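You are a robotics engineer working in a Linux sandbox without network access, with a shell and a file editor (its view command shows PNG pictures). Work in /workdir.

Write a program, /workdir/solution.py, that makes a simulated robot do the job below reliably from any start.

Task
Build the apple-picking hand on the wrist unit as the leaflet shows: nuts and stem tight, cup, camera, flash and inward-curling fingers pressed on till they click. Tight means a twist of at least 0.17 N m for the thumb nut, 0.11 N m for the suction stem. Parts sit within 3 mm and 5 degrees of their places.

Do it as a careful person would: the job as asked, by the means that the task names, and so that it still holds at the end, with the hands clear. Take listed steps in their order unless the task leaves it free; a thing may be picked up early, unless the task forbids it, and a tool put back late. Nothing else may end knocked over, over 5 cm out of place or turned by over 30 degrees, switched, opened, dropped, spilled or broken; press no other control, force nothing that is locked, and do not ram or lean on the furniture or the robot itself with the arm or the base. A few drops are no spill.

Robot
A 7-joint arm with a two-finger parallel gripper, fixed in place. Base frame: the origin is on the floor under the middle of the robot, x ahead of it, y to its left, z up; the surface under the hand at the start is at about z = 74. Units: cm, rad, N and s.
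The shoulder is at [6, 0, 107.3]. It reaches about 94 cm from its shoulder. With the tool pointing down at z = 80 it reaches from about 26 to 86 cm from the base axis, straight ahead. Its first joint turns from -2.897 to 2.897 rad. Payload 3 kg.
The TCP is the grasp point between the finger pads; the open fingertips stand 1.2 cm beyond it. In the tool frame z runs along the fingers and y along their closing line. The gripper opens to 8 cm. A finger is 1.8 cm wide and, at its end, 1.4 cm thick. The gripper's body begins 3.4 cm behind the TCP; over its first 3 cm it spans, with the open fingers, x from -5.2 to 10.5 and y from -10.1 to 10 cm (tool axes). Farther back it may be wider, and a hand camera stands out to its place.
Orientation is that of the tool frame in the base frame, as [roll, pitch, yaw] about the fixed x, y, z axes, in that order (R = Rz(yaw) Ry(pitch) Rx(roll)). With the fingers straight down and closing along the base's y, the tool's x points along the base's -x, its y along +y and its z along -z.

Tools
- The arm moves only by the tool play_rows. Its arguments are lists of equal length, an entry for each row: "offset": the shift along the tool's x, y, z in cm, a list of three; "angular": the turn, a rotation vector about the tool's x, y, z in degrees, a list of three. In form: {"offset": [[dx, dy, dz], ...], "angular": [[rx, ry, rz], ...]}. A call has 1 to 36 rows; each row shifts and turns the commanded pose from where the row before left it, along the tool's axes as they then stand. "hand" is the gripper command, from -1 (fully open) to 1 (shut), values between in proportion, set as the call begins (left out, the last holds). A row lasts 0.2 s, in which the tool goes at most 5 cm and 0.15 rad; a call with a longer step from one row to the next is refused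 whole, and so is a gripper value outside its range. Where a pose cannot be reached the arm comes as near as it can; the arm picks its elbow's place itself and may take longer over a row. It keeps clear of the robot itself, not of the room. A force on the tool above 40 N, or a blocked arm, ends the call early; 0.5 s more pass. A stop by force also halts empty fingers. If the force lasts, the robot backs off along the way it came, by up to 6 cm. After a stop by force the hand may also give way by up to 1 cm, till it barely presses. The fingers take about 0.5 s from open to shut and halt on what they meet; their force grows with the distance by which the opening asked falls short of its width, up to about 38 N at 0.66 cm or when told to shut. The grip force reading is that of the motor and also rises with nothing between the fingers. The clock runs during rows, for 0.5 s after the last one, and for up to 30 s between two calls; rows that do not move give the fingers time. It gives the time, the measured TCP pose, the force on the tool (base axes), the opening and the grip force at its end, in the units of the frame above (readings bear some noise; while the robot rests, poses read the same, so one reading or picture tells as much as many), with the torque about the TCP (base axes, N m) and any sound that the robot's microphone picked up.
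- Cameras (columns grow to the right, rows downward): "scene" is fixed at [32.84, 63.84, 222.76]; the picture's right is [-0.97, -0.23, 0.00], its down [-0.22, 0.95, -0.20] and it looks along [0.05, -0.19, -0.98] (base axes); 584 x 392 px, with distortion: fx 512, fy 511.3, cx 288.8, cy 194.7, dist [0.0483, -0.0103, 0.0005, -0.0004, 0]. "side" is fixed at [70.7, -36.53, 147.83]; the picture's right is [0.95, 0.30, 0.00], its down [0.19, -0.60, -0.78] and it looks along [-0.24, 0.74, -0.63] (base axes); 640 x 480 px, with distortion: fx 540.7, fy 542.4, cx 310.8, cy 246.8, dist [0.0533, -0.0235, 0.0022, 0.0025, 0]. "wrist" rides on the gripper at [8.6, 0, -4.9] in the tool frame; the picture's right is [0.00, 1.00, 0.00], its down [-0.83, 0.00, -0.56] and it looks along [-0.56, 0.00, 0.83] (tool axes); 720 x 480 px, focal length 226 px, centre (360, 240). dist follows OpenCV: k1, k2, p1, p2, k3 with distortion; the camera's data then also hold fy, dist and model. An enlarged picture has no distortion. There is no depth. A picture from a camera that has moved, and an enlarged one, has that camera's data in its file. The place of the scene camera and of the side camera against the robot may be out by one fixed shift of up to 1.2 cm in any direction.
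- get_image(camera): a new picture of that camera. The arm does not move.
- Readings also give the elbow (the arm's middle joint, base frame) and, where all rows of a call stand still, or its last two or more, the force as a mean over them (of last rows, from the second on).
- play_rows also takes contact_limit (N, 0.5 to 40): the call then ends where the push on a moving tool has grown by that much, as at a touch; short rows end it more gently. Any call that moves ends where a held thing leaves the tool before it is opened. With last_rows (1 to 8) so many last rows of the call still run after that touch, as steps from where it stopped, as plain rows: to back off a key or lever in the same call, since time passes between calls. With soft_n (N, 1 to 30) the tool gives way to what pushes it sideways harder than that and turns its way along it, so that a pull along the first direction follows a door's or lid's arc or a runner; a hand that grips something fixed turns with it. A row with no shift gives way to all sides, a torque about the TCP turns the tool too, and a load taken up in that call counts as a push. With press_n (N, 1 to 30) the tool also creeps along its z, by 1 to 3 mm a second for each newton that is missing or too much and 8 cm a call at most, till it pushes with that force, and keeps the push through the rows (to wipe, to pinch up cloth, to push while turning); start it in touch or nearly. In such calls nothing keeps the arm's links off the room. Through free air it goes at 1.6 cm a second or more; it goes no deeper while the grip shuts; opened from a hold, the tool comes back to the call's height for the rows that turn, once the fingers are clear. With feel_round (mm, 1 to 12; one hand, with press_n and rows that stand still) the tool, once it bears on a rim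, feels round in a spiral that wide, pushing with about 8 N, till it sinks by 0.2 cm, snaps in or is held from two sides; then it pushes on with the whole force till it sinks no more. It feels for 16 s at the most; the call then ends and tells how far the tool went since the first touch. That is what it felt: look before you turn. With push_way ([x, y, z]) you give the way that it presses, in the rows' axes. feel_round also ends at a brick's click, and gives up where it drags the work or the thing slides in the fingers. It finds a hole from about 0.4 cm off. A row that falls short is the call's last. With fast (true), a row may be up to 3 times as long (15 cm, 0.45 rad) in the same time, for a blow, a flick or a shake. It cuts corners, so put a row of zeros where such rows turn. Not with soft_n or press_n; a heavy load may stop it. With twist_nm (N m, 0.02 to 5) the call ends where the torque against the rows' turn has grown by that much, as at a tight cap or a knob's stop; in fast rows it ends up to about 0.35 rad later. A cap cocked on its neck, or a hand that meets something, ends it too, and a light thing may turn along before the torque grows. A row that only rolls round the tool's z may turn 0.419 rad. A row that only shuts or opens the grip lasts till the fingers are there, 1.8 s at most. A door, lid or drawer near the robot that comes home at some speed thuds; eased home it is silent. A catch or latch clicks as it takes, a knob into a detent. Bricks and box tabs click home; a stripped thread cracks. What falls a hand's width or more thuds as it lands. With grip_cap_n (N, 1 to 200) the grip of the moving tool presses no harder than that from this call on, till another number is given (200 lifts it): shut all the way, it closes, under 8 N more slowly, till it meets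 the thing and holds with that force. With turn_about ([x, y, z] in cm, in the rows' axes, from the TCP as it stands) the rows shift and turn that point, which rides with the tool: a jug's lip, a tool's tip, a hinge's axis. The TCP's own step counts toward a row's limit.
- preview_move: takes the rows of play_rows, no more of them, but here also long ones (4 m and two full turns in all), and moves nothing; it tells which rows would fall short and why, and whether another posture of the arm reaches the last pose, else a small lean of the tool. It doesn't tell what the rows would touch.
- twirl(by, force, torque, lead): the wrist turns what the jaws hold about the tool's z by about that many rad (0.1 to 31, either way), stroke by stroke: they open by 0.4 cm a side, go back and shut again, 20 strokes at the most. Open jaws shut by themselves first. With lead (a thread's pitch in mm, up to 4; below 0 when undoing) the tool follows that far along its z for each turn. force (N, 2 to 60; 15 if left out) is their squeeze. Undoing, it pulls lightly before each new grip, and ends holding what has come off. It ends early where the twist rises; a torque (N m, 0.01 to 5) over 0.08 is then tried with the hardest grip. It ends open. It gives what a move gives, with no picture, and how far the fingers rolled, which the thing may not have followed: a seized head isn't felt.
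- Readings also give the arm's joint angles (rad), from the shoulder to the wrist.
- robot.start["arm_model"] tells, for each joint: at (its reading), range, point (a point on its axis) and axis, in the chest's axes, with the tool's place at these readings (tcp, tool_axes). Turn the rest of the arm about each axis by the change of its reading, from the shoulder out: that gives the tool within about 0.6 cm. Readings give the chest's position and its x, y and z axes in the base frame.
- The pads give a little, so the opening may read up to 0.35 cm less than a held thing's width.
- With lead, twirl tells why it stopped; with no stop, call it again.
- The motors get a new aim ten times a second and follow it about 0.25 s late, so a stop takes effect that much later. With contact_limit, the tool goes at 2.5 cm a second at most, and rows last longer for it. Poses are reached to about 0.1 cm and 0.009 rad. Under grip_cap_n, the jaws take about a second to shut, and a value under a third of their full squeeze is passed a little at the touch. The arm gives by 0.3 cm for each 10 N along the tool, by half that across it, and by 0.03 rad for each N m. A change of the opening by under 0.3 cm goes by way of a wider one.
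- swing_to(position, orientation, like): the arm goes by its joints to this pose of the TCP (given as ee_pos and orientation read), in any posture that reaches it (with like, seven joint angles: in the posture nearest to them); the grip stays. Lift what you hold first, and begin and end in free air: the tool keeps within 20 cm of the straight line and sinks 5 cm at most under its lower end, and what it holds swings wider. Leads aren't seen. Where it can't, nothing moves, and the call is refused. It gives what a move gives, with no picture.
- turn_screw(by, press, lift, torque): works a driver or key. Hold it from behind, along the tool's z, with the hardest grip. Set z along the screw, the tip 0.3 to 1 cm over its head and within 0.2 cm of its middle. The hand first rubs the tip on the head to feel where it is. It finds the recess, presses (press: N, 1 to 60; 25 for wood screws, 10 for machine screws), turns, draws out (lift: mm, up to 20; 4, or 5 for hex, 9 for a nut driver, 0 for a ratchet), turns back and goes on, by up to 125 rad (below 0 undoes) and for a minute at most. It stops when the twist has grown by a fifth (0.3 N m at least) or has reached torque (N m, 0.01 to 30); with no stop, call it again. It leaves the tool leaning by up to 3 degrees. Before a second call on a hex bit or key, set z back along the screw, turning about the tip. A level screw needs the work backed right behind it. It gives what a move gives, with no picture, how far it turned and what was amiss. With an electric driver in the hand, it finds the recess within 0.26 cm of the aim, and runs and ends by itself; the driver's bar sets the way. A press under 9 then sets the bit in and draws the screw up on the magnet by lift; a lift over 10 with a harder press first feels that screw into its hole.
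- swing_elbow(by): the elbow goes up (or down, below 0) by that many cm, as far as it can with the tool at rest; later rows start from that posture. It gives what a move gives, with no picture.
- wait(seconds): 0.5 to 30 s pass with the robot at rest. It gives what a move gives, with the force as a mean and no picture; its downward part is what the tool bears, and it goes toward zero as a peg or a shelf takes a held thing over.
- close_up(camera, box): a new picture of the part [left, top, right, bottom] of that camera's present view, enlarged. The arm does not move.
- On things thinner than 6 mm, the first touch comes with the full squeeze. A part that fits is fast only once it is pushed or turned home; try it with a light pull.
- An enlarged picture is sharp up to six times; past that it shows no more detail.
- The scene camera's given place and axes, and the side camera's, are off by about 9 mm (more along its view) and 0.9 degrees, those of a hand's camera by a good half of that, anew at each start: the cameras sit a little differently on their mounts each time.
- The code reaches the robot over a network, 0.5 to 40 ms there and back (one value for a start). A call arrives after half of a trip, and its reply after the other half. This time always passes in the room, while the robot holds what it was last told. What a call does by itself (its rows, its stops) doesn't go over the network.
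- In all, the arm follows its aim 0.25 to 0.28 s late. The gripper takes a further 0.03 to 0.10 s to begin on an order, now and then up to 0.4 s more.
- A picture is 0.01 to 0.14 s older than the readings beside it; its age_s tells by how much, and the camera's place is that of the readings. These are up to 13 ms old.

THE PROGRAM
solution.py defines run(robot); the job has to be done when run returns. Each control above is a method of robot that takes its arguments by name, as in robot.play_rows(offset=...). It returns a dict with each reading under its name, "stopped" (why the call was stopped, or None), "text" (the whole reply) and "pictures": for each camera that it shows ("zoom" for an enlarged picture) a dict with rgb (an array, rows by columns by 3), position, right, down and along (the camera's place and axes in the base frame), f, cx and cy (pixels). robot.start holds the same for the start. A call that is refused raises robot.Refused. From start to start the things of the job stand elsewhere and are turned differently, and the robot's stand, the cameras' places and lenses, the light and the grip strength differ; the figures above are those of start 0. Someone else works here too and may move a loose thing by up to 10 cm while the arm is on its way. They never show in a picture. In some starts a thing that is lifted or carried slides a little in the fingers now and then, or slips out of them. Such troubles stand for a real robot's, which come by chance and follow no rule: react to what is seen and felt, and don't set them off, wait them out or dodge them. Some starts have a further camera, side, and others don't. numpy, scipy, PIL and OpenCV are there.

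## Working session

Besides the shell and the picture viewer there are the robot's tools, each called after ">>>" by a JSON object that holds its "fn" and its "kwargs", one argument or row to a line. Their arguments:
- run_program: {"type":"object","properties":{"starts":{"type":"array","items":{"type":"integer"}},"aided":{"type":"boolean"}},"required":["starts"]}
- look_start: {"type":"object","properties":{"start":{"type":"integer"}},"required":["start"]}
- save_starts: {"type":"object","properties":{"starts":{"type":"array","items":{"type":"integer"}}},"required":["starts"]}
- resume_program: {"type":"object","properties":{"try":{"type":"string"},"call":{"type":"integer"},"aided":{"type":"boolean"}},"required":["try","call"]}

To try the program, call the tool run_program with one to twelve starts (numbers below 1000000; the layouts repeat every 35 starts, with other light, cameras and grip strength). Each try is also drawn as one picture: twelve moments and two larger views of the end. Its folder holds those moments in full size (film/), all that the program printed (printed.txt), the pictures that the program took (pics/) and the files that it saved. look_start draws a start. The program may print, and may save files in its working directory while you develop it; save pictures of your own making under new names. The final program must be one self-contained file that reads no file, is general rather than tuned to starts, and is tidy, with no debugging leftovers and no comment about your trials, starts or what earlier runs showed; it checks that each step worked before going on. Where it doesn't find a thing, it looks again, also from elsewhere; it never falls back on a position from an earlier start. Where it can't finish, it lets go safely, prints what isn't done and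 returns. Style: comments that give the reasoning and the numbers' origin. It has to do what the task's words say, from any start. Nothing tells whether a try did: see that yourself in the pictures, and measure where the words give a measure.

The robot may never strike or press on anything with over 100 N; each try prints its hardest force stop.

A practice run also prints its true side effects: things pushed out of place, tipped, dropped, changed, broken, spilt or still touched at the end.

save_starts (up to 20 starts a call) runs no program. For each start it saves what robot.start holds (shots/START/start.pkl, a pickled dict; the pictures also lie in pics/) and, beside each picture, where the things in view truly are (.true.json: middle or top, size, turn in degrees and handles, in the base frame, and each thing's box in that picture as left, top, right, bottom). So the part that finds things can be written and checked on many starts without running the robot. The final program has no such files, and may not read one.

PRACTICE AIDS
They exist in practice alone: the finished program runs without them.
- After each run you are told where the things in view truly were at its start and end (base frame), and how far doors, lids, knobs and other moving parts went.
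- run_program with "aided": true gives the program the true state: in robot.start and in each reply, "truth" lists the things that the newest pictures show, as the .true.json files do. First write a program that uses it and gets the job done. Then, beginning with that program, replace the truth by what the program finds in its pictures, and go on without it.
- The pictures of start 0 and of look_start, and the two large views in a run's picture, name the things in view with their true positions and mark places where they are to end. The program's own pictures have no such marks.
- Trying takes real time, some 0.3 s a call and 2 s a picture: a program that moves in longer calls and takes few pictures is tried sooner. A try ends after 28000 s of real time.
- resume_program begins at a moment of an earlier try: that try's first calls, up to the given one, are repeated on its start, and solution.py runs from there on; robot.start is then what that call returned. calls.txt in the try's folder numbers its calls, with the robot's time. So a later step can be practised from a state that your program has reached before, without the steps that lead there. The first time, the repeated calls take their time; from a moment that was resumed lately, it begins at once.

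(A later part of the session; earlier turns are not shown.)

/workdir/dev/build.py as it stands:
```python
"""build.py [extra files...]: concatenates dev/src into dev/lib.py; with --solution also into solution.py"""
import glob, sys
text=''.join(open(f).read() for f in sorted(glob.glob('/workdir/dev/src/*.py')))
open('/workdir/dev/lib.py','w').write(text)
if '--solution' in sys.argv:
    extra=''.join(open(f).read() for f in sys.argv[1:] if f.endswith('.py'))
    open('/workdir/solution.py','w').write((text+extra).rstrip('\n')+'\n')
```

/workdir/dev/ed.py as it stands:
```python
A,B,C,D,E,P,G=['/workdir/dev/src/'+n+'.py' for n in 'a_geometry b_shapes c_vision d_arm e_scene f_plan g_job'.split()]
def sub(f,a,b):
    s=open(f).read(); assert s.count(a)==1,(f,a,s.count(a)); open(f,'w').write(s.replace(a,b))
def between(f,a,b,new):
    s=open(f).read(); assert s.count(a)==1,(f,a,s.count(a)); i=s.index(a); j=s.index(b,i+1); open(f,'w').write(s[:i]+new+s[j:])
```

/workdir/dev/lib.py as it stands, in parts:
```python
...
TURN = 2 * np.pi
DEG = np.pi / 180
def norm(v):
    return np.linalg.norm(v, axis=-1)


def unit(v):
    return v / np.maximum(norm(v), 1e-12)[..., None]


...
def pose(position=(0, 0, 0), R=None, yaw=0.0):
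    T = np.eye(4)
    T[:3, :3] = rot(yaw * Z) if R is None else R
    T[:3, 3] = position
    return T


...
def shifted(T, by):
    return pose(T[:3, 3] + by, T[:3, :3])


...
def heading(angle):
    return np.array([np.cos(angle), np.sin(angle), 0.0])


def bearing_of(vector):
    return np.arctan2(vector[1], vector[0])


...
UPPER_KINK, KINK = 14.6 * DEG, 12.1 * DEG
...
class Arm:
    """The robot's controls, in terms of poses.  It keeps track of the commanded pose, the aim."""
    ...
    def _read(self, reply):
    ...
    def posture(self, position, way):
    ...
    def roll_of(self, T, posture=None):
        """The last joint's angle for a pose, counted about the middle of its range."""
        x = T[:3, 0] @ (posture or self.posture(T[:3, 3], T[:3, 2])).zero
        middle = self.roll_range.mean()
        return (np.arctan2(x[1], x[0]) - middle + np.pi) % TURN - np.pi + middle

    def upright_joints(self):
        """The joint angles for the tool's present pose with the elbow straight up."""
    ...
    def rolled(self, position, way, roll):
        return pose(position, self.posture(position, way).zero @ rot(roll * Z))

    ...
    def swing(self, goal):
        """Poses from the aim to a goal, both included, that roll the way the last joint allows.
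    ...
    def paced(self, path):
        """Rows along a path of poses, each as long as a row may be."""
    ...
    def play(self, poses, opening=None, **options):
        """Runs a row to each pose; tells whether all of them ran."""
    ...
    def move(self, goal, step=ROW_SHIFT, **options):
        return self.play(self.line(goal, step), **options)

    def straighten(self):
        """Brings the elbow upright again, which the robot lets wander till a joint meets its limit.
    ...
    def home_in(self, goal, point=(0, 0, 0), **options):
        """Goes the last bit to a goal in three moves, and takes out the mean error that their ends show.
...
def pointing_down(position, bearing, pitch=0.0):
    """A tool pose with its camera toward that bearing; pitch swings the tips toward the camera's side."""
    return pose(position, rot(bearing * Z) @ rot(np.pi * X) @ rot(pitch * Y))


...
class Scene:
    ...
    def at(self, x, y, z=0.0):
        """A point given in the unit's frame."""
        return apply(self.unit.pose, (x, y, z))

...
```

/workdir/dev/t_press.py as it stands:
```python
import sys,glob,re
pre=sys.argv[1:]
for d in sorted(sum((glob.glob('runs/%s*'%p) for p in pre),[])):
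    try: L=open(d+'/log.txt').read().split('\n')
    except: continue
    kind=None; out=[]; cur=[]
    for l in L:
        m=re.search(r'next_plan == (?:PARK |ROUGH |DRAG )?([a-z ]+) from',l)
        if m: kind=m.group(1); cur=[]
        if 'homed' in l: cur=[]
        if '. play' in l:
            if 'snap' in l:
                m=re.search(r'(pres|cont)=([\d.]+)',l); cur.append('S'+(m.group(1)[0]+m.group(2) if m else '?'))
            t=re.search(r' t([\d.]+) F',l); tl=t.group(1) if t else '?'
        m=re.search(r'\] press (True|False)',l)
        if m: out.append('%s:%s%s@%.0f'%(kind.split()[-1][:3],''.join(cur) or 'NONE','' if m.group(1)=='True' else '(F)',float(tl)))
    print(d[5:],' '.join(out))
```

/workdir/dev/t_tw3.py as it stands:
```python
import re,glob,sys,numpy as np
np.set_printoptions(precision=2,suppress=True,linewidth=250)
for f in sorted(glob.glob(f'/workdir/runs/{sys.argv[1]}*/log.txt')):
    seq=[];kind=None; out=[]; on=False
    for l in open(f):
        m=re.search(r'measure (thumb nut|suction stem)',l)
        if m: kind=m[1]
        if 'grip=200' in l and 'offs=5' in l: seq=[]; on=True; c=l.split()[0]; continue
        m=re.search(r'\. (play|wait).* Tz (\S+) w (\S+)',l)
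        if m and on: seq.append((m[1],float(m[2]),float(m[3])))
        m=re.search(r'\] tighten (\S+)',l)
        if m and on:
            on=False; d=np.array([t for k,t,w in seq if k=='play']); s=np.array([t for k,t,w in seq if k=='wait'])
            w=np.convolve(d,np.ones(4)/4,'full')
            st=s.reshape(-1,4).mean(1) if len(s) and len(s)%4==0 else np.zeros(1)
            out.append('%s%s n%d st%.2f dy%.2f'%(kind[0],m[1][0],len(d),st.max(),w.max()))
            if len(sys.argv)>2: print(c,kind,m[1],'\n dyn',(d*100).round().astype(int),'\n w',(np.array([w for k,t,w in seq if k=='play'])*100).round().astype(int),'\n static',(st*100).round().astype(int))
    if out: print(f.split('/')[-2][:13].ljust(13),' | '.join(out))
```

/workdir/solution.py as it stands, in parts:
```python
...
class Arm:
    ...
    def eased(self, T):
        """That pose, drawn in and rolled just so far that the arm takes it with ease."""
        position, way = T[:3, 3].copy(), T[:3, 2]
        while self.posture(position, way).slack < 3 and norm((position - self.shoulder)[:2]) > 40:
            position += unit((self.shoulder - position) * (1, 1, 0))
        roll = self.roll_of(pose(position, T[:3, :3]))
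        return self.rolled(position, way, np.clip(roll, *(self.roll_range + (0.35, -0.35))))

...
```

>>> {"fn": "run_program", "kwargs": {
  "starts": [75,79,81,83,86,88]
}}

```text
start 75: the program ran to its end; ended at 993 s after 693 calls; force stops 0; side effects: none; picture: runs/028_start75/film.png
truly, at the start (base frame, cm): drive gear middle [38.6, 23.6, 74.8], turned -121.0 degrees; knuckle block middle [19.0, 70.9, 75.9], turned -116.0 degrees; knuckle block middle [6.5, 56.2, 75.9], turned -131.0 degrees; knuckle block middle [23.7, 73.8, 75.9], turned -7.0 degrees; three-armed cover middle [31.4, 61.0, 75.1], turned 37.0 degrees; thumb nut middle [19.7, 42.3, 75.2], turned 123.0 degrees; thumb nut middle [34.4, 32.0, 75.2], turned -175.0 degrees; thumb nut middle [79.3, 29.6, 75.2], turned -163.0 degrees; suction stem middle [20.6, 55.0, 75.6], turned -25.0 degrees; suction cup middle [11.9, 64.4, 75.4], turned -52.0 degrees; fruit camera middle [24.7, 50.1, 75.6], turned 133.0 degrees; flash head middle [59.1, 33.1, 75.6], turned 24.0 degrees; curved finger middle [68.6, 45.9, 79.4], turned 142.0 degrees; curved finger middle [45.3, 58.1, 79.4], turned -2.0 degrees; curved finger middle [67.5, 19.8, 79.4], turned 171.0 degrees; peg board middle [70.6, 40.1, 75.1], turned -11.0 degrees
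truly, at the end (base frame, cm): drive gear middle [41.0, 48.0, 80.6], turned -90.0 degrees; knuckle block middle [37.3, 49.1, 81.7], turned 165.0 degrees; knuckle block middle [42.0, 44.4, 81.7], turned -75.0 degrees; knuckle block middle [43.8, 50.8, 81.7], turned 45.0 degrees; three-armed cover middle [42.2, 47.7, 82.5], turned 75.0 degrees; thumb nut middle [39.8, 52.7, 83.3], turned 76.0 degrees; thumb nut middle [45.7, 46.8, 83.3], turned 179.0 degrees; thumb nut middle [37.6, 44.7, 83.3], turned -165.0 degrees; suction stem middle [41.0, 48.1, 85.3], turned -70.0 degrees; suction cup middle [41.0, 48.1, 87.4], turned -82.0 degrees; fruit camera middle [34.2, 54.9, 80.3], turned -45.0 degrees; flash head middle [47.9, 41.2, 80.2], turned 53.0 degrees; curved finger middle [36.5, 49.3, 87.6], turned 165.0 degrees; curved finger middle [44.3, 51.4, 87.6], turned 45.0 degrees; curved finger middle [42.2, 43.6, 87.6], turned -75.0 degrees; hand leaflet middle [50.7, 73.1, 87.3], turned -44.0 degrees
The hand is built.
robot 993 s, real 982 s, cpu 40 s, 693 calls, 102 pictures

start 79: the program ran to its end; ended at 1096 s after 704 calls; force stops 0; side effects: none; picture: runs/028_start79/film.png
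truly, at the start (base frame, cm): drive gear middle [36.6, 51.7, 74.8], turned 141.0 degrees; knuckle block middle [29.9, 51.8, 75.9], turned -142.0 degrees; knuckle block middle [30.3, 36.5, 75.9], turned -35.0 degrees; knuckle block middle [43.6, 52.9, 75.9], turned -152.0 degrees; three-armed cover middle [20.9, 57.1, 75.1], turned -9.0 degrees; thumb nut middle [36.6, 28.4, 75.2], turned 148.0 degrees; thumb nut middle [69.4, 3.1, 75.2], turned 13.0 degrees; thumb nut middle [82.5, 7.5, 75.2], turned -105.0 degrees; suction stem middle [27.3, 27.8, 75.6], turned 122.0 degrees; suction cup middle [18.9, 34.7, 75.4], turned -1.0 degrees; fruit camera middle [73.6, 9.5, 75.6], turned -19.0 degrees; flash head middle [54.7, 15.2, 75.6], turned -158.0 degrees; curved finger middle [46.5, 21.2, 79.4], turned 8.0 degrees; curved finger middle [70.5, 14.8, 79.4], turned 167.0 degrees; curved finger middle [70.9, 34.7, 79.4], turned -50.0 degrees
truly, at the end (base frame, cm): drive gear middle [48.1, 33.9, 80.6], turned 112.0 degrees; knuckle block middle [49.0, 30.2, 81.7], turned -75.0 degrees; knuckle block middle [50.6, 36.5, 81.7], turned 45.0 degrees; knuckle block middle [44.6, 34.9, 81.7], turned 165.0 degrees; three-armed cover middle [47.3, 33.0, 82.5], turned -45.0 degrees; thumb nut middle [52.7, 32.7, 83.3], turned -141.0 degrees; thumb nut middle [46.8, 38.6, 83.3], turned -2.0 degrees; thumb nut middle [44.7, 30.5, 83.3], turned -89.0 degrees; suction stem middle [48.1, 33.9, 85.3], turned 171.0 degrees; suction cup middle [48.1, 33.9, 87.4], turned 28.0 degrees; fruit camera middle [41.2, 40.8, 80.3], turned 135.0 degrees; flash head middle [54.9, 27.1, 80.2], turned -98.0 degrees; curved finger middle [49.3, 29.4, 87.6], turned -75.0 degrees; curved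 finger middle [43.8, 35.1, 87.6], turned 165.0 degrees; curved finger middle [51.2, 37.1, 87.6], turned 45.0 degrees
curved finger: stopped while travelling: the arm falls short
curved finger: stopped while travelling: the arm falls short
curved finger: stopped while travelling: the arm falls short
curved finger: stopped while travelling: the arm falls short
curved finger: stopped while travelling: the arm falls short
curved finger: stopped while travelling: the arm falls short
curved finger: stopped while travelling: the arm falls short
curved finger: stopped while travelling: the arm falls short
The hand is built.
robot 1096 s, real 1028 s, cpu 51 s, 697 calls, 118 pictures

start 81: the program ran to its end; ended at 1269 s after 814 calls; force stops 0; side effects: none; picture: runs/028_start81/film.png
truly, at the start (base frame, cm): drive gear middle [33.5, 47.4, 74.8], turned -117.0 degrees; knuckle block middle [61.4, 37.5, 75.9], turned 171.0 degrees; knuckle block middle [59.2, 45.7, 75.9], turned -15.0 degrees; knuckle block middle [52.7, 49.1, 75.9], turned 33.0 degrees; three-armed cover middle [44.4, 56.1, 75.1], turned 160.0 degrees; thumb nut middle [48.9, 7.6, 75.2], turned 95.0 degrees; thumb nut middle [81.3, 21.7, 75.2], turned -40.0 degrees; thumb nut middle [52.3, 20.8, 75.2], turned 29.0 degrees; suction stem middle [25.7, 44.0, 75.6], turned -153.0 degrees; suction cup middle [38.3, 68.5, 75.4], turned 81.0 degrees; fruit camera middle [65.1, 12.8, 75.6], turned -12.0 degrees; flash head middle [53.6, 1.9, 75.6], turned -107.0 degrees; curved finger middle [74.7, 32.4, 75.4], turned 38.0 degrees; curved finger middle [69.9, 7.9, 79.4], turned 13.0 degrees; curved finger middle [66.4, 39.5, 79.4], turned 147.0 degrees
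truly, at the end (base frame, cm): drive gear middle [48.1, 33.9, 80.6], turned -149.0 degrees; knuckle block middle [50.8, 36.6, 81.7], turned 45.0 degrees; knuckle block middle [49.1, 30.2, 81.7], turned -75.0 degrees; knuckle block middle [44.7, 34.9, 81.7], turned 165.0 degrees; three-armed cover middle [49.3, 33.6, 82.5], turned 76.0 degrees; thumb nut middle [46.8, 38.6, 83.3], turned 90.0 degrees; thumb nut middle [44.7, 30.5, 83.3], turned -40.0 degrees; thumb nut middle [52.7, 32.7, 83.3], turned 22.0 degrees; suction stem middle [48.1, 33.9, 85.3], turned -173.0 degrees; suction cup middle [48.1, 33.9, 87.4], turned 66.0 degrees; fruit camera middle [41.2, 40.8, 80.3], turned -44.0 degrees; flash head middle [54.9, 27.1, 80.2], turned -47.0 degrees; curved finger middle [43.9, 35.1, 87.6], turned 164.0 degrees; curved finger middle [49.3, 29.4, 87.6], turned -75.0 degrees; curved finger middle [51.4, 37.2, 87.6], turned 45.0 degrees; peg board middle [71.6, 21.9, 75.1], turned -47.0 degrees
knuckle block: a knuckle block had to be found again
The hand is built.
robot 1269 s, real 1179 s, cpu 72 s, 814 calls, 142 pictures

start 83: the program ran to its end; ended at 1081 s after 732 calls; force stops 0; side effects: none; picture: runs/028_start83/film.png
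truly, at the start (base frame, cm): drive gear middle [80.1, -20.1, 74.8], turned 150.0 degrees; knuckle block middle [48.9, -57.4, 75.9], turned 63.0 degrees; knuckle block middle [63.4, -17.9, 75.9], turned 35.0 degrees; knuckle block middle [61.6, -0.7, 75.9], turned 33.0 degrees; three-armed cover middle [74.4, -32.8, 75.1], turned 40.0 degrees; thumb nut middle [37.9, -22.1, 75.2], turned -45.0 degrees; thumb nut middle [45.0, -61.0, 75.2], turned -161.0 degrees; thumb nut middle [36.4, -32.8, 75.2], turned -147.0 degrees; suction stem middle [55.3, -27.2, 75.6], turned 128.0 degrees; suction cup middle [59.3, -45.4, 75.4], turned 74.0 degrees; fruit camera middle [53.1, -53.2, 75.6], turned 30.0 degrees; flash head middle [31.6, -42.8, 75.6], turned -137.0 degrees; curved finger middle [34.9, -39.7, 79.4], turned 48.0 degrees; curved finger middle [34.0, -80.2, 79.4], turned -109.0 degrees; curved finger middle [27.3, -53.3, 79.4], turned -2.0 degrees; peg board middle [31.1, -70.0, 75.1], turned -135.0 degrees
truly, at the end (base frame, cm): drive gear middle [44.6, -44.5, 80.6], turned 106.0 degrees; knuckle block middle [47.3, -47.2, 81.7], turned -45.0 degrees; knuckle block middle [45.6, -40.9, 81.7], turned 75.0 degrees; knuckle block middle [40.8, -45.5, 81.7], turned -165.0 degrees; three-armed cover middle [45.7, -44.3, 82.5], turned 105.0 degrees; thumb nut middle [41.2, -41.1, 83.3], turned -93.0 degrees; thumb nut middle [49.2, -43.3, 83.3], turned -162.0 degrees; thumb nut middle [43.3, -49.2, 83.3], turned -88.0 degrees; suction stem middle [44.6, -44.5, 85.3], turned 97.0 degrees; suction cup middle [44.6, -44.5, 87.4], turned 119.0 degrees; fruit camera middle [51.4, -37.7, 80.3], turned -135.0 degrees; flash head middle [37.7, -51.4, 80.2], turned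 43.0 degrees; curved finger middle [47.9, -47.8, 87.6], turned -45.0 degrees; curved finger middle [40.1, -45.7, 87.6], turned -165.0 degrees; curved finger middle [45.8, -40.2, 87.6], turned 74.0 degrees
The hand is built.
robot 1081 s, real 1028 s, cpu 42 s, 732 calls, 113 pictures

start 86: the program ran to its end; ended at 1043 s after 683 calls; force stops 0; side effects: none; picture: runs/028_start86/film.png
truly, at the start (base frame, cm): drive gear middle [43.0, 61.7, 74.8], turned 100.0 degrees; knuckle block middle [35.9, 64.4, 75.9], turned 39.0 degrees; knuckle block middle [39.0, 39.0, 75.9], turned -123.0 degrees; knuckle block middle [30.1, 37.3, 75.9], turned -137.0 degrees; three-armed cover middle [53.0, 55.1, 75.1], turned 156.0 degrees; thumb nut middle [63.0, 13.2, 75.2], turned 119.0 degrees; thumb nut middle [92.3, 5.7, 75.2], turned -157.0 degrees; thumb nut middle [69.1, -2.3, 75.2], turned 145.0 degrees; suction stem middle [36.1, 25.6, 75.6], turned 169.0 degrees; suction cup middle [28.3, 52.6, 75.4], turned 174.0 degrees; fruit camera middle [67.4, 42.4, 75.6], turned -52.0 degrees; flash head middle [71.9, 5.4, 75.6], turned -163.0 degrees; curved finger middle [84.8, 6.3, 79.4], turned 18.0 degrees; curved finger middle [67.6, 28.1, 79.4], turned -50.0 degrees; curved finger middle [77.5, 22.7, 80.6], turned -56.0 degrees
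truly, at the end (base frame, cm): drive gear middle [55.1, 33.9, 80.6], turned 70.0 degrees; knuckle block middle [56.1, 30.2, 81.7], turned -75.0 degrees; knuckle block middle [57.7, 36.5, 81.7], turned 45.0 degrees; knuckle block middle [51.4, 34.9, 81.7], turned 165.0 degrees; three-armed cover middle [54.9, 35.0, 82.5], turned -165.0 degrees; thumb nut middle [59.8, 32.7, 83.3], turned 150.0 degrees; thumb nut middle [51.8, 30.5, 83.3], turned 72.0 degrees; thumb nut middle [53.9, 38.6, 83.3], turned 160.0 degrees; suction stem middle [55.2, 33.9, 85.3], turned 142.0 degrees; suction cup middle [55.2, 33.9, 87.4], turned 144.0 degrees; fruit camera middle [48.3, 40.8, 80.3], turned -45.0 degrees; flash head middle [62.0, 27.1, 80.2], turned 137.0 degrees; curved finger middle [58.3, 37.1, 87.6], turned 46.0 degrees; curved finger middle [50.6, 35.1, 87.6], turned 164.0 degrees; curved finger middle [56.3, 29.4, 87.6], turned -75.0 degrees; peg board middle [78.2, 20.7, 75.1], turned -40.0 degrees
The hand is built.
robot 1043 s, real 1013 s, cpu 62 s, 683 calls, 110 pictures

start 88: the program ran to its end; ended at 993 s after 661 calls; force stops 0; side effects: none; picture: runs/028_start88/film.png
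truly, at the start (base frame, cm): drive gear middle [38.7, 16.5, 74.8], turned 174.0 degrees; knuckle block middle [32.8, 52.4, 75.9], turned 129.0 degrees; knuckle block middle [33.9, 34.8, 75.9], turned -30.0 degrees; knuckle block middle [21.4, 44.2, 75.9], turned -41.0 degrees; three-armed cover middle [43.8, 47.9, 75.1], turned 87.0 degrees; thumb nut middle [75.5, 29.4, 75.2], turned 60.0 degrees; thumb nut middle [68.7, 37.8, 75.2], turned 111.0 degrees; thumb nut middle [49.6, 20.6, 75.2], turned -1.0 degrees; suction stem middle [18.4, 65.2, 75.6], turned -99.0 degrees; suction cup middle [48.9, 58.5, 75.4], turned -58.0 degrees; fruit camera middle [64.9, 18.0, 75.6], turned 42.0 degrees; flash head middle [72.1, 8.8, 75.6], turned -26.0 degrees; curved finger middle [67.4, -4.6, 79.4], turned 169.0 degrees; curved finger middle [82.4, 21.7, 79.4], turned -112.0 degrees; curved finger middle [83.9, 5.7, 79.4], turned 31.0 degrees
truly, at the end (base frame, cm): drive gear middle [51.6, 30.5, 80.6], turned -82.0 degrees; knuckle block middle [48.1, 31.3, 81.7], turned 165.0 degrees; knuckle block middle [54.4, 33.1, 81.7], turned 45.0 degrees; knuckle block middle [52.5, 26.9, 81.7], turned -75.0 degrees; three-armed cover middle [52.7, 30.1, 82.5], turned 75.0 degrees; thumb nut middle [48.2, 27.0, 83.3], turned 23.0 degrees; thumb nut middle [50.4, 35.0, 83.3], turned 105.0 degrees; thumb nut middle [56.3, 29.2, 83.3], turned -24.0 degrees; suction stem middle [51.6, 30.4, 85.3], turned -143.0 degrees; suction cup middle [51.6, 30.4, 87.4], turned -43.0 degrees; fruit camera middle [44.8, 37.3, 80.3], turned -45.0 degrees; flash head middle [58.5, 23.5, 80.2], turned 33.0 degrees; curved finger middle [47.3, 31.5, 87.6], turned 164.0 degrees; curved finger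 middle [54.9, 33.7, 87.6], turned 44.0 degrees; curved finger middle [52.7, 26.1, 87.6], turned -76.0 degrees
The hand is built.
robot 993 s, real 989 s, cpu 40 s, 661 calls, 102 pictures
```

```bash
cd /workdir; python3 dev/t_press.py 028; grep -c " pop" runs/028*/log.txt | tr '\n' ' '; echo; python3 dev/t_tw3.py 028; n=$(grep -n "falls short" runs/028_start79/log.txt | head -1 | cut -d: -f1); sed -n "$((n-14)),$((n+75))p" runs/028_start79/log.txt | grep -v "transfer TROUBLE\|forget_moved\|refit\|homed" | sed 's/ F \[[^]]*\] Tz [-0-9.]*//; s/  */ /g' | cut -c1-170
```

```text
028_start75 cup:Sc4@0 cam:Sp12@0 hea:Sc8@0 fin:Sc4@15 fin:Sc4@1 fin:Sc4@0
028_start79 cup:Sc4@15 cam:Sc4@30 hea:Sc8@0 fin:Sc4@0 fin:Sc4@0 fin:Sc4@1
028_start81 cup:Sc8@0 cam:Sp8@0 hea:Sc8@0 fin:Sc4@0 fin:Sc8@0 fin:Sc8@0
028_start83 cup:Sp12@0 cam:Sc8@0 hea:Sc4@15 fin:Sc4@0 fin:Sc4@0 fin:Sc4@30
028_start86 cup:Sc14@0 cam:Sc4@0 hea:Sc8@0 fin:Sc4@0 fin:Sc4@1 fin:Sc4@0
028_start88 cup:Sc8@0 cam:Sp12@0 hea:Sc8@0 fin:Sc4@0 fin:Sc4@0 fin:Sc4@0
runs/028_start75/log.txt:0 runs/028_start79/log.txt:0 runs/028_start81/log.txt:0 runs/028_start83/log.txt:0 runs/028_start86/log.txt:0 runs/028_start88/log.txt:0 
028_start75   tT n27 st0.15 dy0.27 | tT n16 st0.16 dy0.24 | tT n13 st0.18 dy0.32 | sT n10 st0.21 dy0.14
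028_start79   tT n9 st0.17 dy0.34 | tT n10 st0.21 dy0.33 | tT n9 st0.08 dy0.30 | sT n3 st0.18 dy0.10
028_start81   tT n11 st0.16 dy0.29 | tT n11 st0.17 dy0.33 | tT n9 st0.12 dy0.30 | sT n2 st0.15 dy0.07
028_start83   tT n9 st0.11 dy0.29 | tT n21 st0.12 dy0.31 | tT n23 st0.19 dy0.24 | sT n15 st0.15 dy0.16
028_start86   tT n10 st0.14 dy0.26 | tT n15 st0.13 dy0.23 | tT n17 st0.10 dy0.25 | sT n3 st0.15 dy0.11
028_start88   tT n12 st0.13 dy0.32 | tT n14 st0.14 dy0.31 | tT n12 st0.15 dy0.32 | sT n9 st0.15 dy0.20
[523 830/844] . play offs=2 -> [ 9.92 -0.11 13.65] y15.2 t0.1 w 4.40 q7 -2.06 q3 0.17 
[524 834/847] . play offs=31 hand=0.35 -> [ 11.47 -11.42 14.22] y139.0 t45.1 w 2.59 q7 0.77 q3 -0.02 
[526 840/849] . play offs=2 cont=5 -> [ 11.48 -11.32 8.57] y139.1 t45.1 w 2.59 q7 0.64 q3 -0.05 
[528 843/850] . play offs=1 cont=5 -> [ 10.49 -10.74 7.44] y139.2 t45.1 w 2.59 q7 0.62 q3 -0.04 
[529 845/850] . play offs=1 cont=5 -> [ 9.76 -10.34 6.48] y138.7 t45.4 w 2.59 q7 0.61 q3 -0.02 
[530 846/851] . play offs=1 cont=5 -> [ 8.87 -9.92 5.53] y138.7 t45.4 w 2.59 q7 0.59 q3 -0.01 
[531 847/852] . play offs=4 grip=200 hand=1.0 -> [ 8.89 -9.92 5.53] y138.7 t45.4 w 0.95 q7 0.59 q3 -0.01 
[533 848/854] . play offs=1 cont=5 -> [ 8.92 -9.8 9.55] y138.7 t45.4 w 0.95 q7 0.68 q3 -0.02 
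[533 850/854] take vs plan [ 0.12 -0. -0.02] [-0.31 0.04 0.31] bias [-0.02 -0. -0.06] [ 0. -0.4 -0. ] 0.78/1.0 0.81/1.0 (0s)
[534 850/855] . play offs=4 -> [ 8.83 -9.71 18.39] y138.6 t45.3 w 0.95 q7 0.90 q3 -0.03 
[535 852/860] . play offs=21 -> [-22.19 -12.04 18.25] y20.7 t36.7 w 0.95 q7 2.09 q3 -0.95 
[535 857/860] carry TROUBLE stopped while travelling: the arm falls short
[536 857/860] . play offs=1 -> [-22.06 -12.08 19.04] y20.4 t37.0 w 0.95 q7 2.09 q3 -0.98 
[537 858/861] . swin by=40 -> [-22.05 -12.07 19.04] y20.4 t37.0 w 0.95 q7 2.09 q3 -0.98 
[538 858/862] . play offs=3 -> [-22.78 -11.99 18.75] y21.4 t36.9 w 0.95 q7 2.09 q3 -0.96 
[538 859/862] abandon TROUBLE stopped while travelling: the arm falls short
[539 859/862] . play offs=1 -> [-22.73 -12.13 19.52] y21.0 t37.2 w 0.95 q7 2.05 q3 -1.02 
[540 860/863] . swin by=40 -> [-22.73 -12.12 19.52] y21.1 t37.2 w 0.95 q7 2.05 q3 -1.02 
[541 861/864] . play offs=3 -> [-23.71 -11.94 19.06] y22.0 t37.6 w 0.95 q7 2.05 q3 -1.00 
[541 862/864] abandon TROUBLE stopped while travelling: the arm falls short
[542 862/864] . play offs=1 -> [-23.58 -12.04 19.89] y22.2 t37.7 w 0.95 q7 2.05 q3 -1.03 
[543 862/865] . swin by=40 -> [-23.57 -12.04 19.88] y22.2 t37.7 w 0.95 q7 2.05 q3 -1.03 
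[544 863/866] . play offs=4 -> [-23.81 -12.04 19.55] y22.2 t37.8 w 0.95 q7 2.06 q3 -1.02 
[544 864/866] abandon TROUBLE stopped while travelling: the arm falls short
[545 864/867] . play offs=1 -> [-23.7 -12.01 20.35] y21.9 t37.5 w 0.95 q7 2.06 q3 -1.03 
[546 865/867] . swin by=40 -> [-23.7 -11.99 20.36] y21.9 t37.5 w 0.95 q7 2.06 q3 -1.03 
[547 866/868] . play offs=4 -> [-24.17 -11.94 19.5 ] y21.7 t37.8 w 0.95 q7 2.07 q3 -1.01 
[547 866/868] abandon TROUBLE stopped while travelling: the arm falls short
[548 866/869] . play offs=1 -> [-24.03 -11.99 20.39] y21.3 t37.9 w 0.95 q7 2.08 q3 -1.03 
[549 867/870] . swin by=40 -> [-24.03 -11.99 20.39] y21.3 t38.0 w 0.95 q7 2.08 q3 -1.03 
[550 868/870] . play offs=4 -> [-24.43 -11.87 19.6 ] y21.4 t38.0 w 0.95 q7 2.08 q3 -1.01 
[550 869/870] abandon TROUBLE stopped while travelling: the arm falls short
[551 869/871] . play offs=1 -> [-24.23 -11.87 20.46] y21.8 t38.0 w 0.95 q7 2.08 q3 -1.03 
[552 870/872] . swin by=40 -> [-24.24 -11.89 20.45] y21.8 t38.0 w 0.95 q7 2.08 q3 -1.03 
[553 870/873] . play offs=4 -> [-24.59 -11.75 19.63] y21.9 t37.8 w 0.95 q7 2.08 q3 -1.00 
[553 871/873] abandon TROUBLE stopped while travelling: the arm falls short
[554 871/874] . play offs=1 -> [-24.49 -11.7 20.5 ] y21.5 t37.9 w 0.95 q7 2.08 q3 -1.02 
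[555 872/874] . swin by=40 -> [-24.49 -11.7 20.49] y21.5 t37.8 w 0.95 q7 2.08 q3 -1.02 
[556 873/875] . play offs=4 -> [-24.81 -11.59 19.7 ] y21.5 t37.8 w 0.95 q7 2.09 q3 -1.00 
[556 874/875] abandon TROUBLE stopped while travelling: the arm falls short
[557 874/875] . play offs=1 -> [-24.66 -11.63 20.51] y21.6 t37.9 w 0.95 q7 2.08 q3 -1.02 
[558 874/876] . swin by=40 -> [-24.66 -11.64 20.51] y21.5 t37.9 w 0.95 q7 2.08 q3 -1.02 
[559 875/881] . swin posi=[22.45, 43.13, 94.54] orie=[-2.79, -0.57, -0.41] like=[1.32, -0.09, 0.0, 2.59, -1.13, 0.66, -0.58] -> [-24.62 -11.63 20.49] y21.3 t37.8 w 0.94 q
[560 882/882] . play offs=4 -> [-29.61 -11.35 18.17] y6.5 t37.8 w 0.94 q7 -0.40 q3 -0.01 
[561 883/887] . play offs=36 cont=3 -> [-29.71 -11.57 7.6 ] y6.4 t37.8 w 0.94 q7 -0.16 q3 -0.02 
[562 891/889] . play offs=22 cont=3 -> [-29.69 -11.27 5.66] y6.5 t37.8 w 0.94 q7 -0.13 q3 -0.06 STOP stopped in row 8: contact 
[563 893/889] . play offs=1 -> [-29.69 -11.28 5.67] y6.5 t37.9 w 0.94 q7 -0.13 q3 -0.06 
[564 894/890] . play offs=4 hand=0.26 -> [-29.76 -11.31 5.68] y6.5 t37.9 w 2.96 q7 -0.13 q3 -0.06 
[565 895/890] . play offs=5 -> [-29.54 -11.29 15.68] y6.5 t37.8 w 2.96 q7 -0.35 q3 -0.01 
[566 897/892] . play offs=23 hand=-1.0 -> [-32.7 -13.04 20.44] y-150.6 t19.9 w 7.99 q7 1.19 q3 0.05 
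[568 902/894] . play offs=13 hand=-1.0 -> [-27.93 -14.52 20.34] y-60.7 t20.1 w 7.99 q7 0.01 q3 0.11 
[570 905/895] . play offs=13 hand=-1.0 -> [-26.53 -9.67 20.45] y29.5 t20.2 w 7.99 q7 -1.18 q3 0.16 
[571 908/899] discover least 0.58 finger [-30.59 -10.19 0.99] y-48.3 t85.9 0.81 (3s)
[571 908/899] seek True (3s)
[571 908/899] abandon None (3s)
[571 908/899] next_plan == curved finger from [15.57 16.68 0. ] y-5.2 t0.0 grasp [0.2 0. 9.4] lean 0/0 cost 0.0+0.2+0.1 open 3.4 laden 1 to [0.04 4.61 8.2 ] y90.0 t0.0 (0
[572 908/905] . play offs=28 hand=0.16 -> [15.84 16.64 13.55] y175.1 t0.2 w 3.37 q7 1.21 q3 -0.34 
[574 918/906] . play offs=1 cont=5 -> [15.83 16.62 13.45] y174.6 t0.2 w 3.37 q7 1.22 q3 -0.34 
[576 918/907] . play offs=1 cont=5 -> [15.7 16.71 11.97] y175.1 t0.2 w 3.37 q7 1.21 q3 -0.33 
[577 920/907] . play offs=1 cont=5 -> [15.78 16.61 10.72] y175.6 t0.4 w 3.37 q7 1.19 q3 -0.32 
[578 921/907] . play offs=1 cont=5 -> [15.78 16.66 9.47] y175.6 t0.4 w 3.37 q7 1.19 q3 -0.31 
[579 922/908] . play offs=4 grip=200 hand=1.0 -> [15.76 16.66 9.46] y175.6 t0.1 w 1.75 q7 1.20 q3 -0.31 
[581 924/910] . play offs=1 cont=5 -> [15.8 16.65 13.56] y175.7 t0.1 w 1.75 q7 1.20 q3 -0.33 
[581 926/910] take vs plan [-0.1 0.01 0.06] [ 0. -0. -0.13] bias [ 0.02 0. -0. ] [ 0. 0.15 -0. ] 0.75/1.0 0.75/1.0 (0s)
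[582 926/911] . play offs=4 -> [15.86 16.58 21.97] y175.6 t0.2 w 1.75 q7 1.21 q3 -0.38 
[583 927/913] . play offs=13 -> [ 0.05 4.8 25.81] y-90.4 t0.2 w 1.75 q7 -0.11 q3 -0.11 
[584 930/915] . play offs=2 cont=5 -> [-0.04 4.7 20.57] y-90.4 t0.2 w 1.75 q7 -0.11 q3 -0.10 
[585 933/916] hold curved finger foot [0. 0. 0.] turn [0. 0. 0.] 0.82/1.0
[585 933/916] carry (0s)
[586 933/916] . play offs=1 cont=5 -> [ 0.05 4.69 20.07] y-90.0 t0.2 w 1.75 q7 -0.13 q3 -0.09 
[587 934/916] . play offs=1 cont=5 -> [ 0.07 4.72 19.71] y-89.9 t0.2 w 1.75 q7 -0.13 q3 -0.09 
[588 934/917] . play offs=1 cont=5 -> [ 0.06 4.7 19.41] y-89.9 t0.2 w 1.75 q7 -0.13 q3 -0.09 
[589 935/919] . play offs=14 cont=4 -> [ 0.08 4.63 17.67] y-89.9 t0.2 w 1.75 q7 -0.13 q3 -0.09 snap STOP stopped in row 14: contact 
[589 939/919] lower True (0s)
[589 939/919] off [-0.09 0. 0.01]
[590 939/919] . play offs=1 -> [ 0.08 4.65 17.67] y-89.9 t0.2 w 1.75 q7 -0.13 q3 -0.09 
[591 939/920] . play offs=4 hand=0.16 -> [ 0.1 4.66 17.63] y-90.0 t0.0 w 3.34 q7 -0.13 q3 -0.09 
[591 941/920] press True (0s)
[592 941/920] . play offs=1 cont=5 -> [ 0.12 4.57 21.67] y-90.0 t0.0 w 3.34 q7 -0.12 q3 -0.09 
[592 943/920] transfer (0s)
[593 943/921] measure curved finger h=-0.22 [-0.03 4.45 8.2 ] y89.2 t0.0 d=[-0.16 -0.06 0. ] 0.79/0.8 (0s)
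[593 943/921] secure (0s)
```

```bash
cd /workdir; cat > dev/x_flip.py <<'E'

np.set_printoptions(precision=2, suppress=True, linewidth=200)
def run(robot):
    arm = Arm(robot); UU = pose((48.1, 33.9, 74), yaw=-45 * DEG)
    def say(t): print(t, np.array(arm.reply['joint angles']), arm.at[:3, 3], 'model', arm.upright_joints()[4:], arm.stopped)
    print(np.array(robot.start['arm_model']['range']).T)
    z = unit(np.array([-0.615, 0.33, -0.717])); h = heading(138.6 * DEG); x = unit(h - (h @ z) / z[2] * Z)
    A = UU @ pose((8.83, -9.71, 19.4), np.c_[x, np.cross(z, x), z])
    B = pose((20.45, 45.13, 93.5), Rotation.from_euler('xyz', [-2.79, -0.57, -0.41]).as_matrix())
    for n, (lift, down) in enumerate(((2, 0), (10, 0), (10, 1), (2, 1))):
        arm.move(shifted(arm.aim, (104 - arm.aim[2, 3]) * Z))
        arm.play(arm.paced(arm.swing(shifted(pointing_down(A[:3, 3], 100 * DEG), 8 * Z)))); arm.straighten()
        arm.play(arm.paced(arm.swing(A))); say('A')
        path = arm.swing(B)
        if not n: print('bends', np.array([arm.posture(T[:3, 3], T[:3, 2]).bend for T in path]))
        arm.play(arm.paced(path[1:])); say('B')
        arm.move(shifted(arm.aim, lift * Z)); say('up')
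        for way in ([-Z] if down else []) + [arm.aim[:3, 2], unit(arm.aim[:3, 2] - Z), -Z]:
            T = arm.rolled(arm.aim[:3, 3], way, 0.0) if way is not arm.aim[:3, 2] else arm.aim
            at, arm.at = arm.at, T; like = arm.upright_joints(); arm.at = at
            try:
                arm._read(robot.swing_to(position=T[:3, 3].tolist(), orientation=Rotation.from_matrix(T[:3, :3]).as_euler('xyz').tolist(), like=like.tolist())); arm.aim = T; say('swung %s' % way); break
            except robot.Refused as e: print('refused', way, str(e)[:200])
E
python3 dev/build.py --solution dev/x_flip.py
```

```text
(no output)
```

>>> {"fn": "run_program", "kwargs": {
  "starts": [79],
  "aided": true
}}

```text
start 79: the program ran to its end; ended at 73 s after 24 calls; force stops 0; side effects: none; picture: runs/029_start79/film.png
truly, at the start (base frame, cm): drive gear middle [36.6, 51.7, 74.8], turned 141.0 degrees; knuckle block middle [29.9, 51.8, 75.9], turned -142.0 degrees; knuckle block middle [30.3, 36.5, 75.9], turned -35.0 degrees; knuckle block middle [43.6, 52.9, 75.9], turned -152.0 degrees; three-armed cover middle [20.9, 57.1, 75.1], turned -9.0 degrees; thumb nut middle [36.6, 28.4, 75.2], turned 148.0 degrees; thumb nut middle [69.4, 3.1, 75.2], turned 13.0 degrees; thumb nut middle [82.5, 7.5, 75.2], turned -105.0 degrees; suction stem middle [27.3, 27.8, 75.6], turned 122.0 degrees; suction cup middle [18.9, 34.7, 75.4], turned -1.0 degrees; fruit camera middle [73.6, 9.5, 75.6], turned -19.0 degrees; flash head middle [54.7, 15.2, 75.6], turned -158.0 degrees; curved finger middle [46.5, 21.2, 79.4], turned 8.0 degrees; curved finger middle [70.5, 14.8, 79.4], turned 167.0 degrees; curved finger middle [70.9, 34.7, 79.4], turned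 -50.0 degrees
truly, at the end (base frame, cm): drive gear middle [36.6, 51.7, 74.8], turned 141.0 degrees; knuckle block middle [29.9, 51.8, 75.9], turned -142.0 degrees; knuckle block middle [30.3, 36.5, 75.9], turned -35.0 degrees; knuckle block middle [43.6, 52.9, 75.9], turned -152.0 degrees; three-armed cover middle [20.9, 57.1, 75.1], turned -9.0 degrees; thumb nut middle [36.6, 28.4, 75.2], turned 148.0 degrees; thumb nut middle [69.4, 3.1, 75.2], turned 13.0 degrees; thumb nut middle [82.5, 7.5, 75.2], turned -105.0 degrees; suction stem middle [27.3, 27.8, 75.6], turned 122.0 degrees; suction cup middle [18.9, 34.7, 75.4], turned -1.0 degrees; fruit camera middle [73.6, 9.5, 75.6], turned -19.0 degrees; flash head middle [54.7, 15.2, 75.6], turned -158.0 degrees; curved finger middle [46.5, 21.2, 79.4], turned 8.0 degrees; curved finger middle [70.5, 14.8, 79.4], turned 167.0 degrees; curved finger middle [70.9, 34.7, 79.4], turned -50.0 degrees
[[-2.86 -1.73 -2.86  0.1  -2.86 -0.58 -3.65]
 [ 2.86  1.73  2.86  3.04  2.86  3.12  2.08]]
A [ 0.66  0.06 -0.42  2.44  1.01  1.01  0.95] [47.59 20.77 93.44] model [0.98 0.99 0.96] None
bends [0.99 0.9  0.81 0.71 0.6  0.49 0.38 0.26 0.14 0.04 0.18 0.14 0.06 0.17 0.28 0.39 0.49 0.59 0.69]
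B [-0.11 -0.59  1.54  2.67 -0.09  0.28 -1.21] [21.43 44.42 93.53] model [-1.15  0.64 -0.48] None
up [-0.01 -0.55  1.42  2.66 -0.17  0.33 -1.17] [21.48 44.27 95.5 ] model [-1.09  0.66 -0.55] None
swung [ 0.59  0.13 -0.8 ] [ 1.29 -0.09  0.05  2.57 -1.08  0.66 -0.  ] [21.48 44.39 95.49] model [-1.08  0.66 -0.  ] None
A [ 0.71  0.06 -0.47  2.45  1.01  1.    0.95] [47.46 20.83 93.51] model [0.99 0.98 0.96] None
B [-0.1  -0.57  1.52  2.69 -0.08  0.25 -1.2 ] [21.78 43.89 93.46] model [-1.16  0.6  -0.45] the arm falls short
up [ 0.29 -0.59  1.07  2.63 -0.09  0.52 -1.32] [ 21.63  43.98 103.59] model [-0.88  0.76 -0.77] None
swung [ 0.57  0.15 -0.81] [ 1.35 -0.28  0.    2.57 -0.88  0.75  0.  ] [ 21.83  43.9  103.47] model [-0.88  0.75  0.  ] None
A [ 0.76  0.06 -0.53  2.45  1.01  1.01  0.95] [47.4  20.71 93.4 ] model [0.99 0.99 0.96] None
B [-0.1  -0.58  1.54  2.66 -0.11  0.29 -1.19] [21.17 44.5  93.49] model [-1.13  0.64 -0.49] None
up [ 0.29 -0.58  1.08  2.61 -0.14  0.54 -1.31] [ 21.21  44.31 103.38] model [-0.88  0.79 -0.79] None
swung [-0. -0. -1.] [ 1.25 -0.19 -0.01  2.38  0.    0.95 -0.  ] [ 21.12  44.52 103.49] model [ 0.    0.95 -0.01] None
A [ 0.59  0.06 -0.35  2.45  1.01  0.99  0.95] [47.45 20.78 93.3 ] model [0.99 0.98 0.96] None
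B [-0.1  -0.59  1.52  2.7   0.    0.24 -1.25] [22.13 43.58 93.44] model [-1.16  0.58 -0.45] the arm falls short
up [-0.01 -0.56  1.41  2.69 -0.09  0.29 -1.21] [22.01 43.66 95.42] model [-1.09  0.61 -0.52] None
swung [-0. -0. -1.] [ 1.13 -0.07  0.08  2.49  0.01  0.72 -0.01] [22.09 43.57 95.42] model [0.   0.72 0.  ] None
```

```bash
cd /workdir/dev; cat > e2.py <<'E'
from ed import *
between(D,"    def upright_joints(self):","    def rolled(",'''    def upright_joints(self, T):
        """The joint angles for a pose with the elbow straight up."""
        posture = self.posture(T[:3, 3], T[:3, 2])
        bearing = bearing_of(posture.wrist - self.shoulder)
        out, upper, forearm = heading(bearing), posture.elbow - self.shoulder, posture.forearm
        pitch = np.arctan2(upper @ out, upper[2]) - UPPER_KINK
        level, wrist_axis = np.cross(Z, out), posture.zero[:, 1]
        twist = np.arctan2(np.cross(level, wrist_axis) @ forearm, level @ wrist_axis)
        roll = self.roll_of(T, posture)
        if abs(roll - self.last_joint) > 0.8 * TURN:        # the same angle, seen from the range's other end
            roll = self.last_joint
        return np.array([bearing, pitch, 0, np.arctan2(forearm @ out, forearm[2]) - pitch, twist, posture.bend, roll])

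    def bent(self, position, way, least):
        """That direction of the tool, swung toward the robot till the wrist is bent that much."""
        back = unit((self.shoulder - position) * (1, 1, 0))
        while self.posture(position, way).bend < least and way @ back < 0.5:
            way = unit(way + 0.03 * back)
        return way

''')
between(D,"    def swing(self, goal):","    def paced(",'''    def swing(self, goal):
        """Poses from the aim to a goal, both included, that roll the way the last joint allows.

        Near that joint's limits the elbow gives way, so only its reading tells on which side it is.
        The wrist is kept bent, since it may flip over where it passes straight.
        """
        start = self.aim
        rolls = [self.roll_of(start), self.roll_of(goal)]
        rolls[0] += TURN * round((self.last_joint - rolls[0]) / TURN)
        bends = [min(0.5, self.posture(T[:3, 3], T[:3, 2]).bend - 0.01) for T in (start, goal)]
        n = int(max(2, norm(goal[:3, 3] - start[:3, 3]) / 2, abs(rolls[1] - rolls[0]) / 0.1,
                    norm(goal[:3, 2] - start[:3, 2]) / 0.1))
        return [self.rolled(T[:3, 3], self.bent(T[:3, 3], unit(T[:3, 2]), bend), roll)
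                for T, bend, roll in zip(*(np.linspace(*ends, n + 1) for ends in ((start, goal), bends, rolls)))]

''')
between(D,"    def straighten(self):","    def home_in(",'''    def swing_upright(self, T):
        """Goes by the joints to a pose, with the elbow up; tells whether the robot would."""
        angles = Rotation.from_matrix(T[:3, :3]).as_euler('xyz')
        try:
            self._read(self.robot.swing_to(position=T[:3, 3].tolist(), orientation=angles.tolist(),
                                           like=self.upright_joints(T).tolist()))
        except self.robot.Refused:
            return False
        self.aim = self.at if self.stopped else T
        return True

    def straighten(self):
        """Brings the elbow upright again, which the robot lets wander till a joint meets its limit.

        Lifting the elbow does most of it.  The rest goes by the joints, and takes the tool up to
        2 cm off its place meanwhile.  A wrist that has flipped over needs far more room to turn back.
        """
        elbow, _, twist, bend = self.reply['joint angles'][2:6]
        if bend < 0 or abs(twist) > 2.2:
            self.move(shifted(self.aim, 12 * Z))
            any(map(self.swing_upright, (self.aim, self.rolled(self.aim[:3, 3], -Z, 0.0))))
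        elif abs(elbow) > 0.4 and self.move(shifted(self.aim, 2 * Z)):
            with contextlib.suppress(self.robot.Refused):
                self._read(self.robot.swing_elbow(by=40))
            self.swing_upright(self.aim)

''')
E
python3 e2.py; cd ..; cat > dev/x_flip.py <<'E'

np.set_printoptions(precision=2, suppress=True, linewidth=200)
class _R:
    def __init__(s, r): s._r = r
    def __getattr__(s, n): return getattr(s._r, n)
    def swing_to(s, **k):
        try: return s._r.swing_to(**k)
        except s._r.Refused as e: print('  refused', str(e)[:160]); raise
def run(robot):
    arm = Arm(_R(robot)); UU = pose((48.1, 33.9, 74), yaw=-45 * DEG)
    def say(t): print(t, np.array(arm.reply['joint angles']), arm.at[:3, 3], 'model', arm.upright_joints(arm.at)[4:], arm.stopped)
    z = unit(np.array([-0.615, 0.33, -0.717])); h = heading(138.6 * DEG); x = unit(h - (h @ z) / z[2] * Z)
    A = UU @ pose((8.83, -9.71, 18.4), np.c_[x, np.cross(z, x), z])
    bent = arm.bent
    for n, (old, p) in enumerate(((0, (19, 46, 92.2)), (1, (19, 46, 92.2)), (1, (22, 40, 92.2)), (1, (17, 41, 92.2)), (0, (17, 41, 92.2)))):
        B = pose(p, Rotation.from_euler('xyz', [-2.79, -0.57, -0.41]).as_matrix())
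        arm.bent = bent
        arm.move(shifted(arm.aim, (104 - arm.aim[2, 3]) * Z))
        arm.play(arm.paced(arm.swing(A))); arm.swing_upright(A); say('A')
        if old: arm.bent = lambda p, w, l: w
        path = arm.swing(B)
        if not n: print('bends', np.array([arm.posture(T[:3, 3], T[:3, 2]).bend for T in path]))
        arm.play(arm.paced(path[1:])); say('B old' if old else 'B new')
        arm.straighten(); say('straight')
E
python3 dev/build.py --solution dev/x_flip.py
```

```text
(no output)
```

>>> {"fn": "run_program", "kwargs": {
  "starts": [79],
  "aided": true
}}

```text
start 79: the program ran to its end; ended at 118 s after 32 calls; force stops 0; side effects: none; picture: runs/030_start79/film.png
truly, at the start (base frame, cm): drive gear middle [36.6, 51.7, 74.8], turned 141.0 degrees; knuckle block middle [29.9, 51.8, 75.9], turned -142.0 degrees; knuckle block middle [30.3, 36.5, 75.9], turned -35.0 degrees; knuckle block middle [43.6, 52.9, 75.9], turned -152.0 degrees; three-armed cover middle [20.9, 57.1, 75.1], turned -9.0 degrees; thumb nut middle [36.6, 28.4, 75.2], turned 148.0 degrees; thumb nut middle [69.4, 3.1, 75.2], turned 13.0 degrees; thumb nut middle [82.5, 7.5, 75.2], turned -105.0 degrees; suction stem middle [27.3, 27.8, 75.6], turned 122.0 degrees; suction cup middle [18.9, 34.7, 75.4], turned -1.0 degrees; fruit camera middle [73.6, 9.5, 75.6], turned -19.0 degrees; flash head middle [54.7, 15.2, 75.6], turned -158.0 degrees; curved finger middle [46.5, 21.2, 79.4], turned 8.0 degrees; curved finger middle [70.5, 14.8, 79.4], turned 167.0 degrees; curved finger middle [70.9, 34.7, 79.4], turned -50.0 degrees
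truly, at the end (base frame, cm): drive gear middle [36.6, 51.7, 74.8], turned 141.0 degrees; knuckle block middle [29.9, 51.8, 75.9], turned -142.0 degrees; knuckle block middle [30.3, 36.5, 75.9], turned -35.0 degrees; knuckle block middle [43.6, 52.9, 75.9], turned -152.0 degrees; three-armed cover middle [20.9, 57.1, 75.1], turned -9.0 degrees; thumb nut middle [36.6, 28.4, 75.2], turned 148.0 degrees; thumb nut middle [69.4, 3.1, 75.2], turned 13.0 degrees; thumb nut middle [82.5, 7.5, 75.2], turned -105.0 degrees; suction stem middle [27.3, 27.8, 75.6], turned 122.0 degrees; suction cup middle [18.9, 34.7, 75.4], turned -1.0 degrees; fruit camera middle [73.6, 9.5, 75.6], turned -19.0 degrees; flash head middle [54.7, 15.2, 75.6], turned -158.0 degrees; curved finger middle [46.5, 21.2, 79.4], turned 8.0 degrees; curved finger middle [70.5, 14.8, 79.4], turned 167.0 degrees; curved finger middle [70.9, 34.7, 79.4], turned -50.0 degrees
A [ 0.3   0.07 -0.06  2.45  1.01  0.97  0.94] [47.4  20.84 92.43] model [1.   0.97 0.94] None
bends [0.97 0.89 0.8  0.71 0.61 0.5  0.5  0.5  0.51 0.5  0.54 0.53 0.52 0.54 0.51 0.51 0.5  0.52 0.61 0.7 ]
B new [ 0.71  0.04  0.71  2.51 -1.14  0.71 -0.48] [18.94 46.   92.27] model [-1.12  0.7  -0.49] None
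straight [ 1.27 -0.02  0.15  2.52 -1.07  0.71 -0.55] [19.01 46.03 94.2 ] model [-1.08  0.72 -0.55] None
A [ 0.26  0.08 -0.02  2.44  1.    0.98  0.94] [47.47 20.76 92.36] model [1.   0.98 0.94] None
B old [ 2.14  0.44 -0.58  2.16  2.41 -0.58 -3.63] [21.09 44.09 91.96] model [-1.21  0.57 -0.36] the arm falls short
straight [ 1.57 -0.04 -0.26  2.59 -1.2   0.58 -0.39] [21.18 44.   92.78] model [-1.19  0.57 -0.4 ] None
A [ 0.28  0.08 -0.04  2.44  1.    0.98  0.94] [47.52 20.82 92.38] model [1.   0.97 0.94] None
B old [ 2.26  0.41 -0.69  2.31  2.33 -0.57 -3.64] [22.08 39.88 92.04] model [-1.25  0.61 -0.46] None
straight [ 1.31 -0.1  -0.02  2.68 -1.24  0.62 -0.48] [22.13 39.9  92.11] model [-1.24  0.61 -0.48] None
A [ 0.27  0.08 -0.02  2.45  1.    0.97  0.94] [47.45 20.79 92.42] model [1.   0.97 0.94] None
B old [-0.72 -0.43  2.37  2.29  2.46 -0.57 -3.64] [18.19 40.11 91.96] model [-1.2   0.63 -0.37] the arm falls short
straight [ 1.32 -0.14  0.07  2.71 -1.18  0.62 -0.39] [18.19 40.11 92.33] model [-1.18  0.63 -0.39] None
A [ 0.34  0.08 -0.1   2.44  1.01  0.98  0.94] [47.49 20.79 92.38] model [1.   0.98 0.94] None
B new [ 0.48 -0.19  0.96  2.69 -0.98  0.57 -0.53] [16.99 40.98 92.23] model [-1.14  0.7  -0.44] None
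straight [ 1.39 -0.16  0.07  2.68 -1.07  0.71 -0.51] [17.03 41.03 94.16] model [-1.08  0.72 -0.5 ] None
```

```bash
cd /workdir/dev; cat > e2.py <<'E'
from ed import *
sub(D,"""            self.move(shifted(self.aim, 12 * Z))
            any(map(self.swing_upright, (self.aim, self.rolled(self.aim[:3, 3], -Z, 0.0))))
""","""            high = shifted(self.aim, 12 * Z)
            self.move(high)
            if not self.swing_upright(high):
                self.swing_upright(self.rolled(high[:3, 3], -Z, 0.0))
""")
sub(D,"""        position, way = T[:3, 3].copy(), T[:3, 2]
""","""        position, way = T[:3, 3].copy(), self.bent(T[:3, 3], T[:3, 2], 0.25)
""")
sub(D,"That pose, drawn in and rolled just so far","That pose, drawn in and turned just so far")
E
python3 e2.py; cd ..; python3 dev/build.py --solution; python3 dev/lint.py | grep -v "unused  undefined  shadows"; cp solution.py bak/clean_1610.py; python3 dev/build.py --solution dev/x_log.py
```

```text
never read: ['_']
long: [] lines 2312
```

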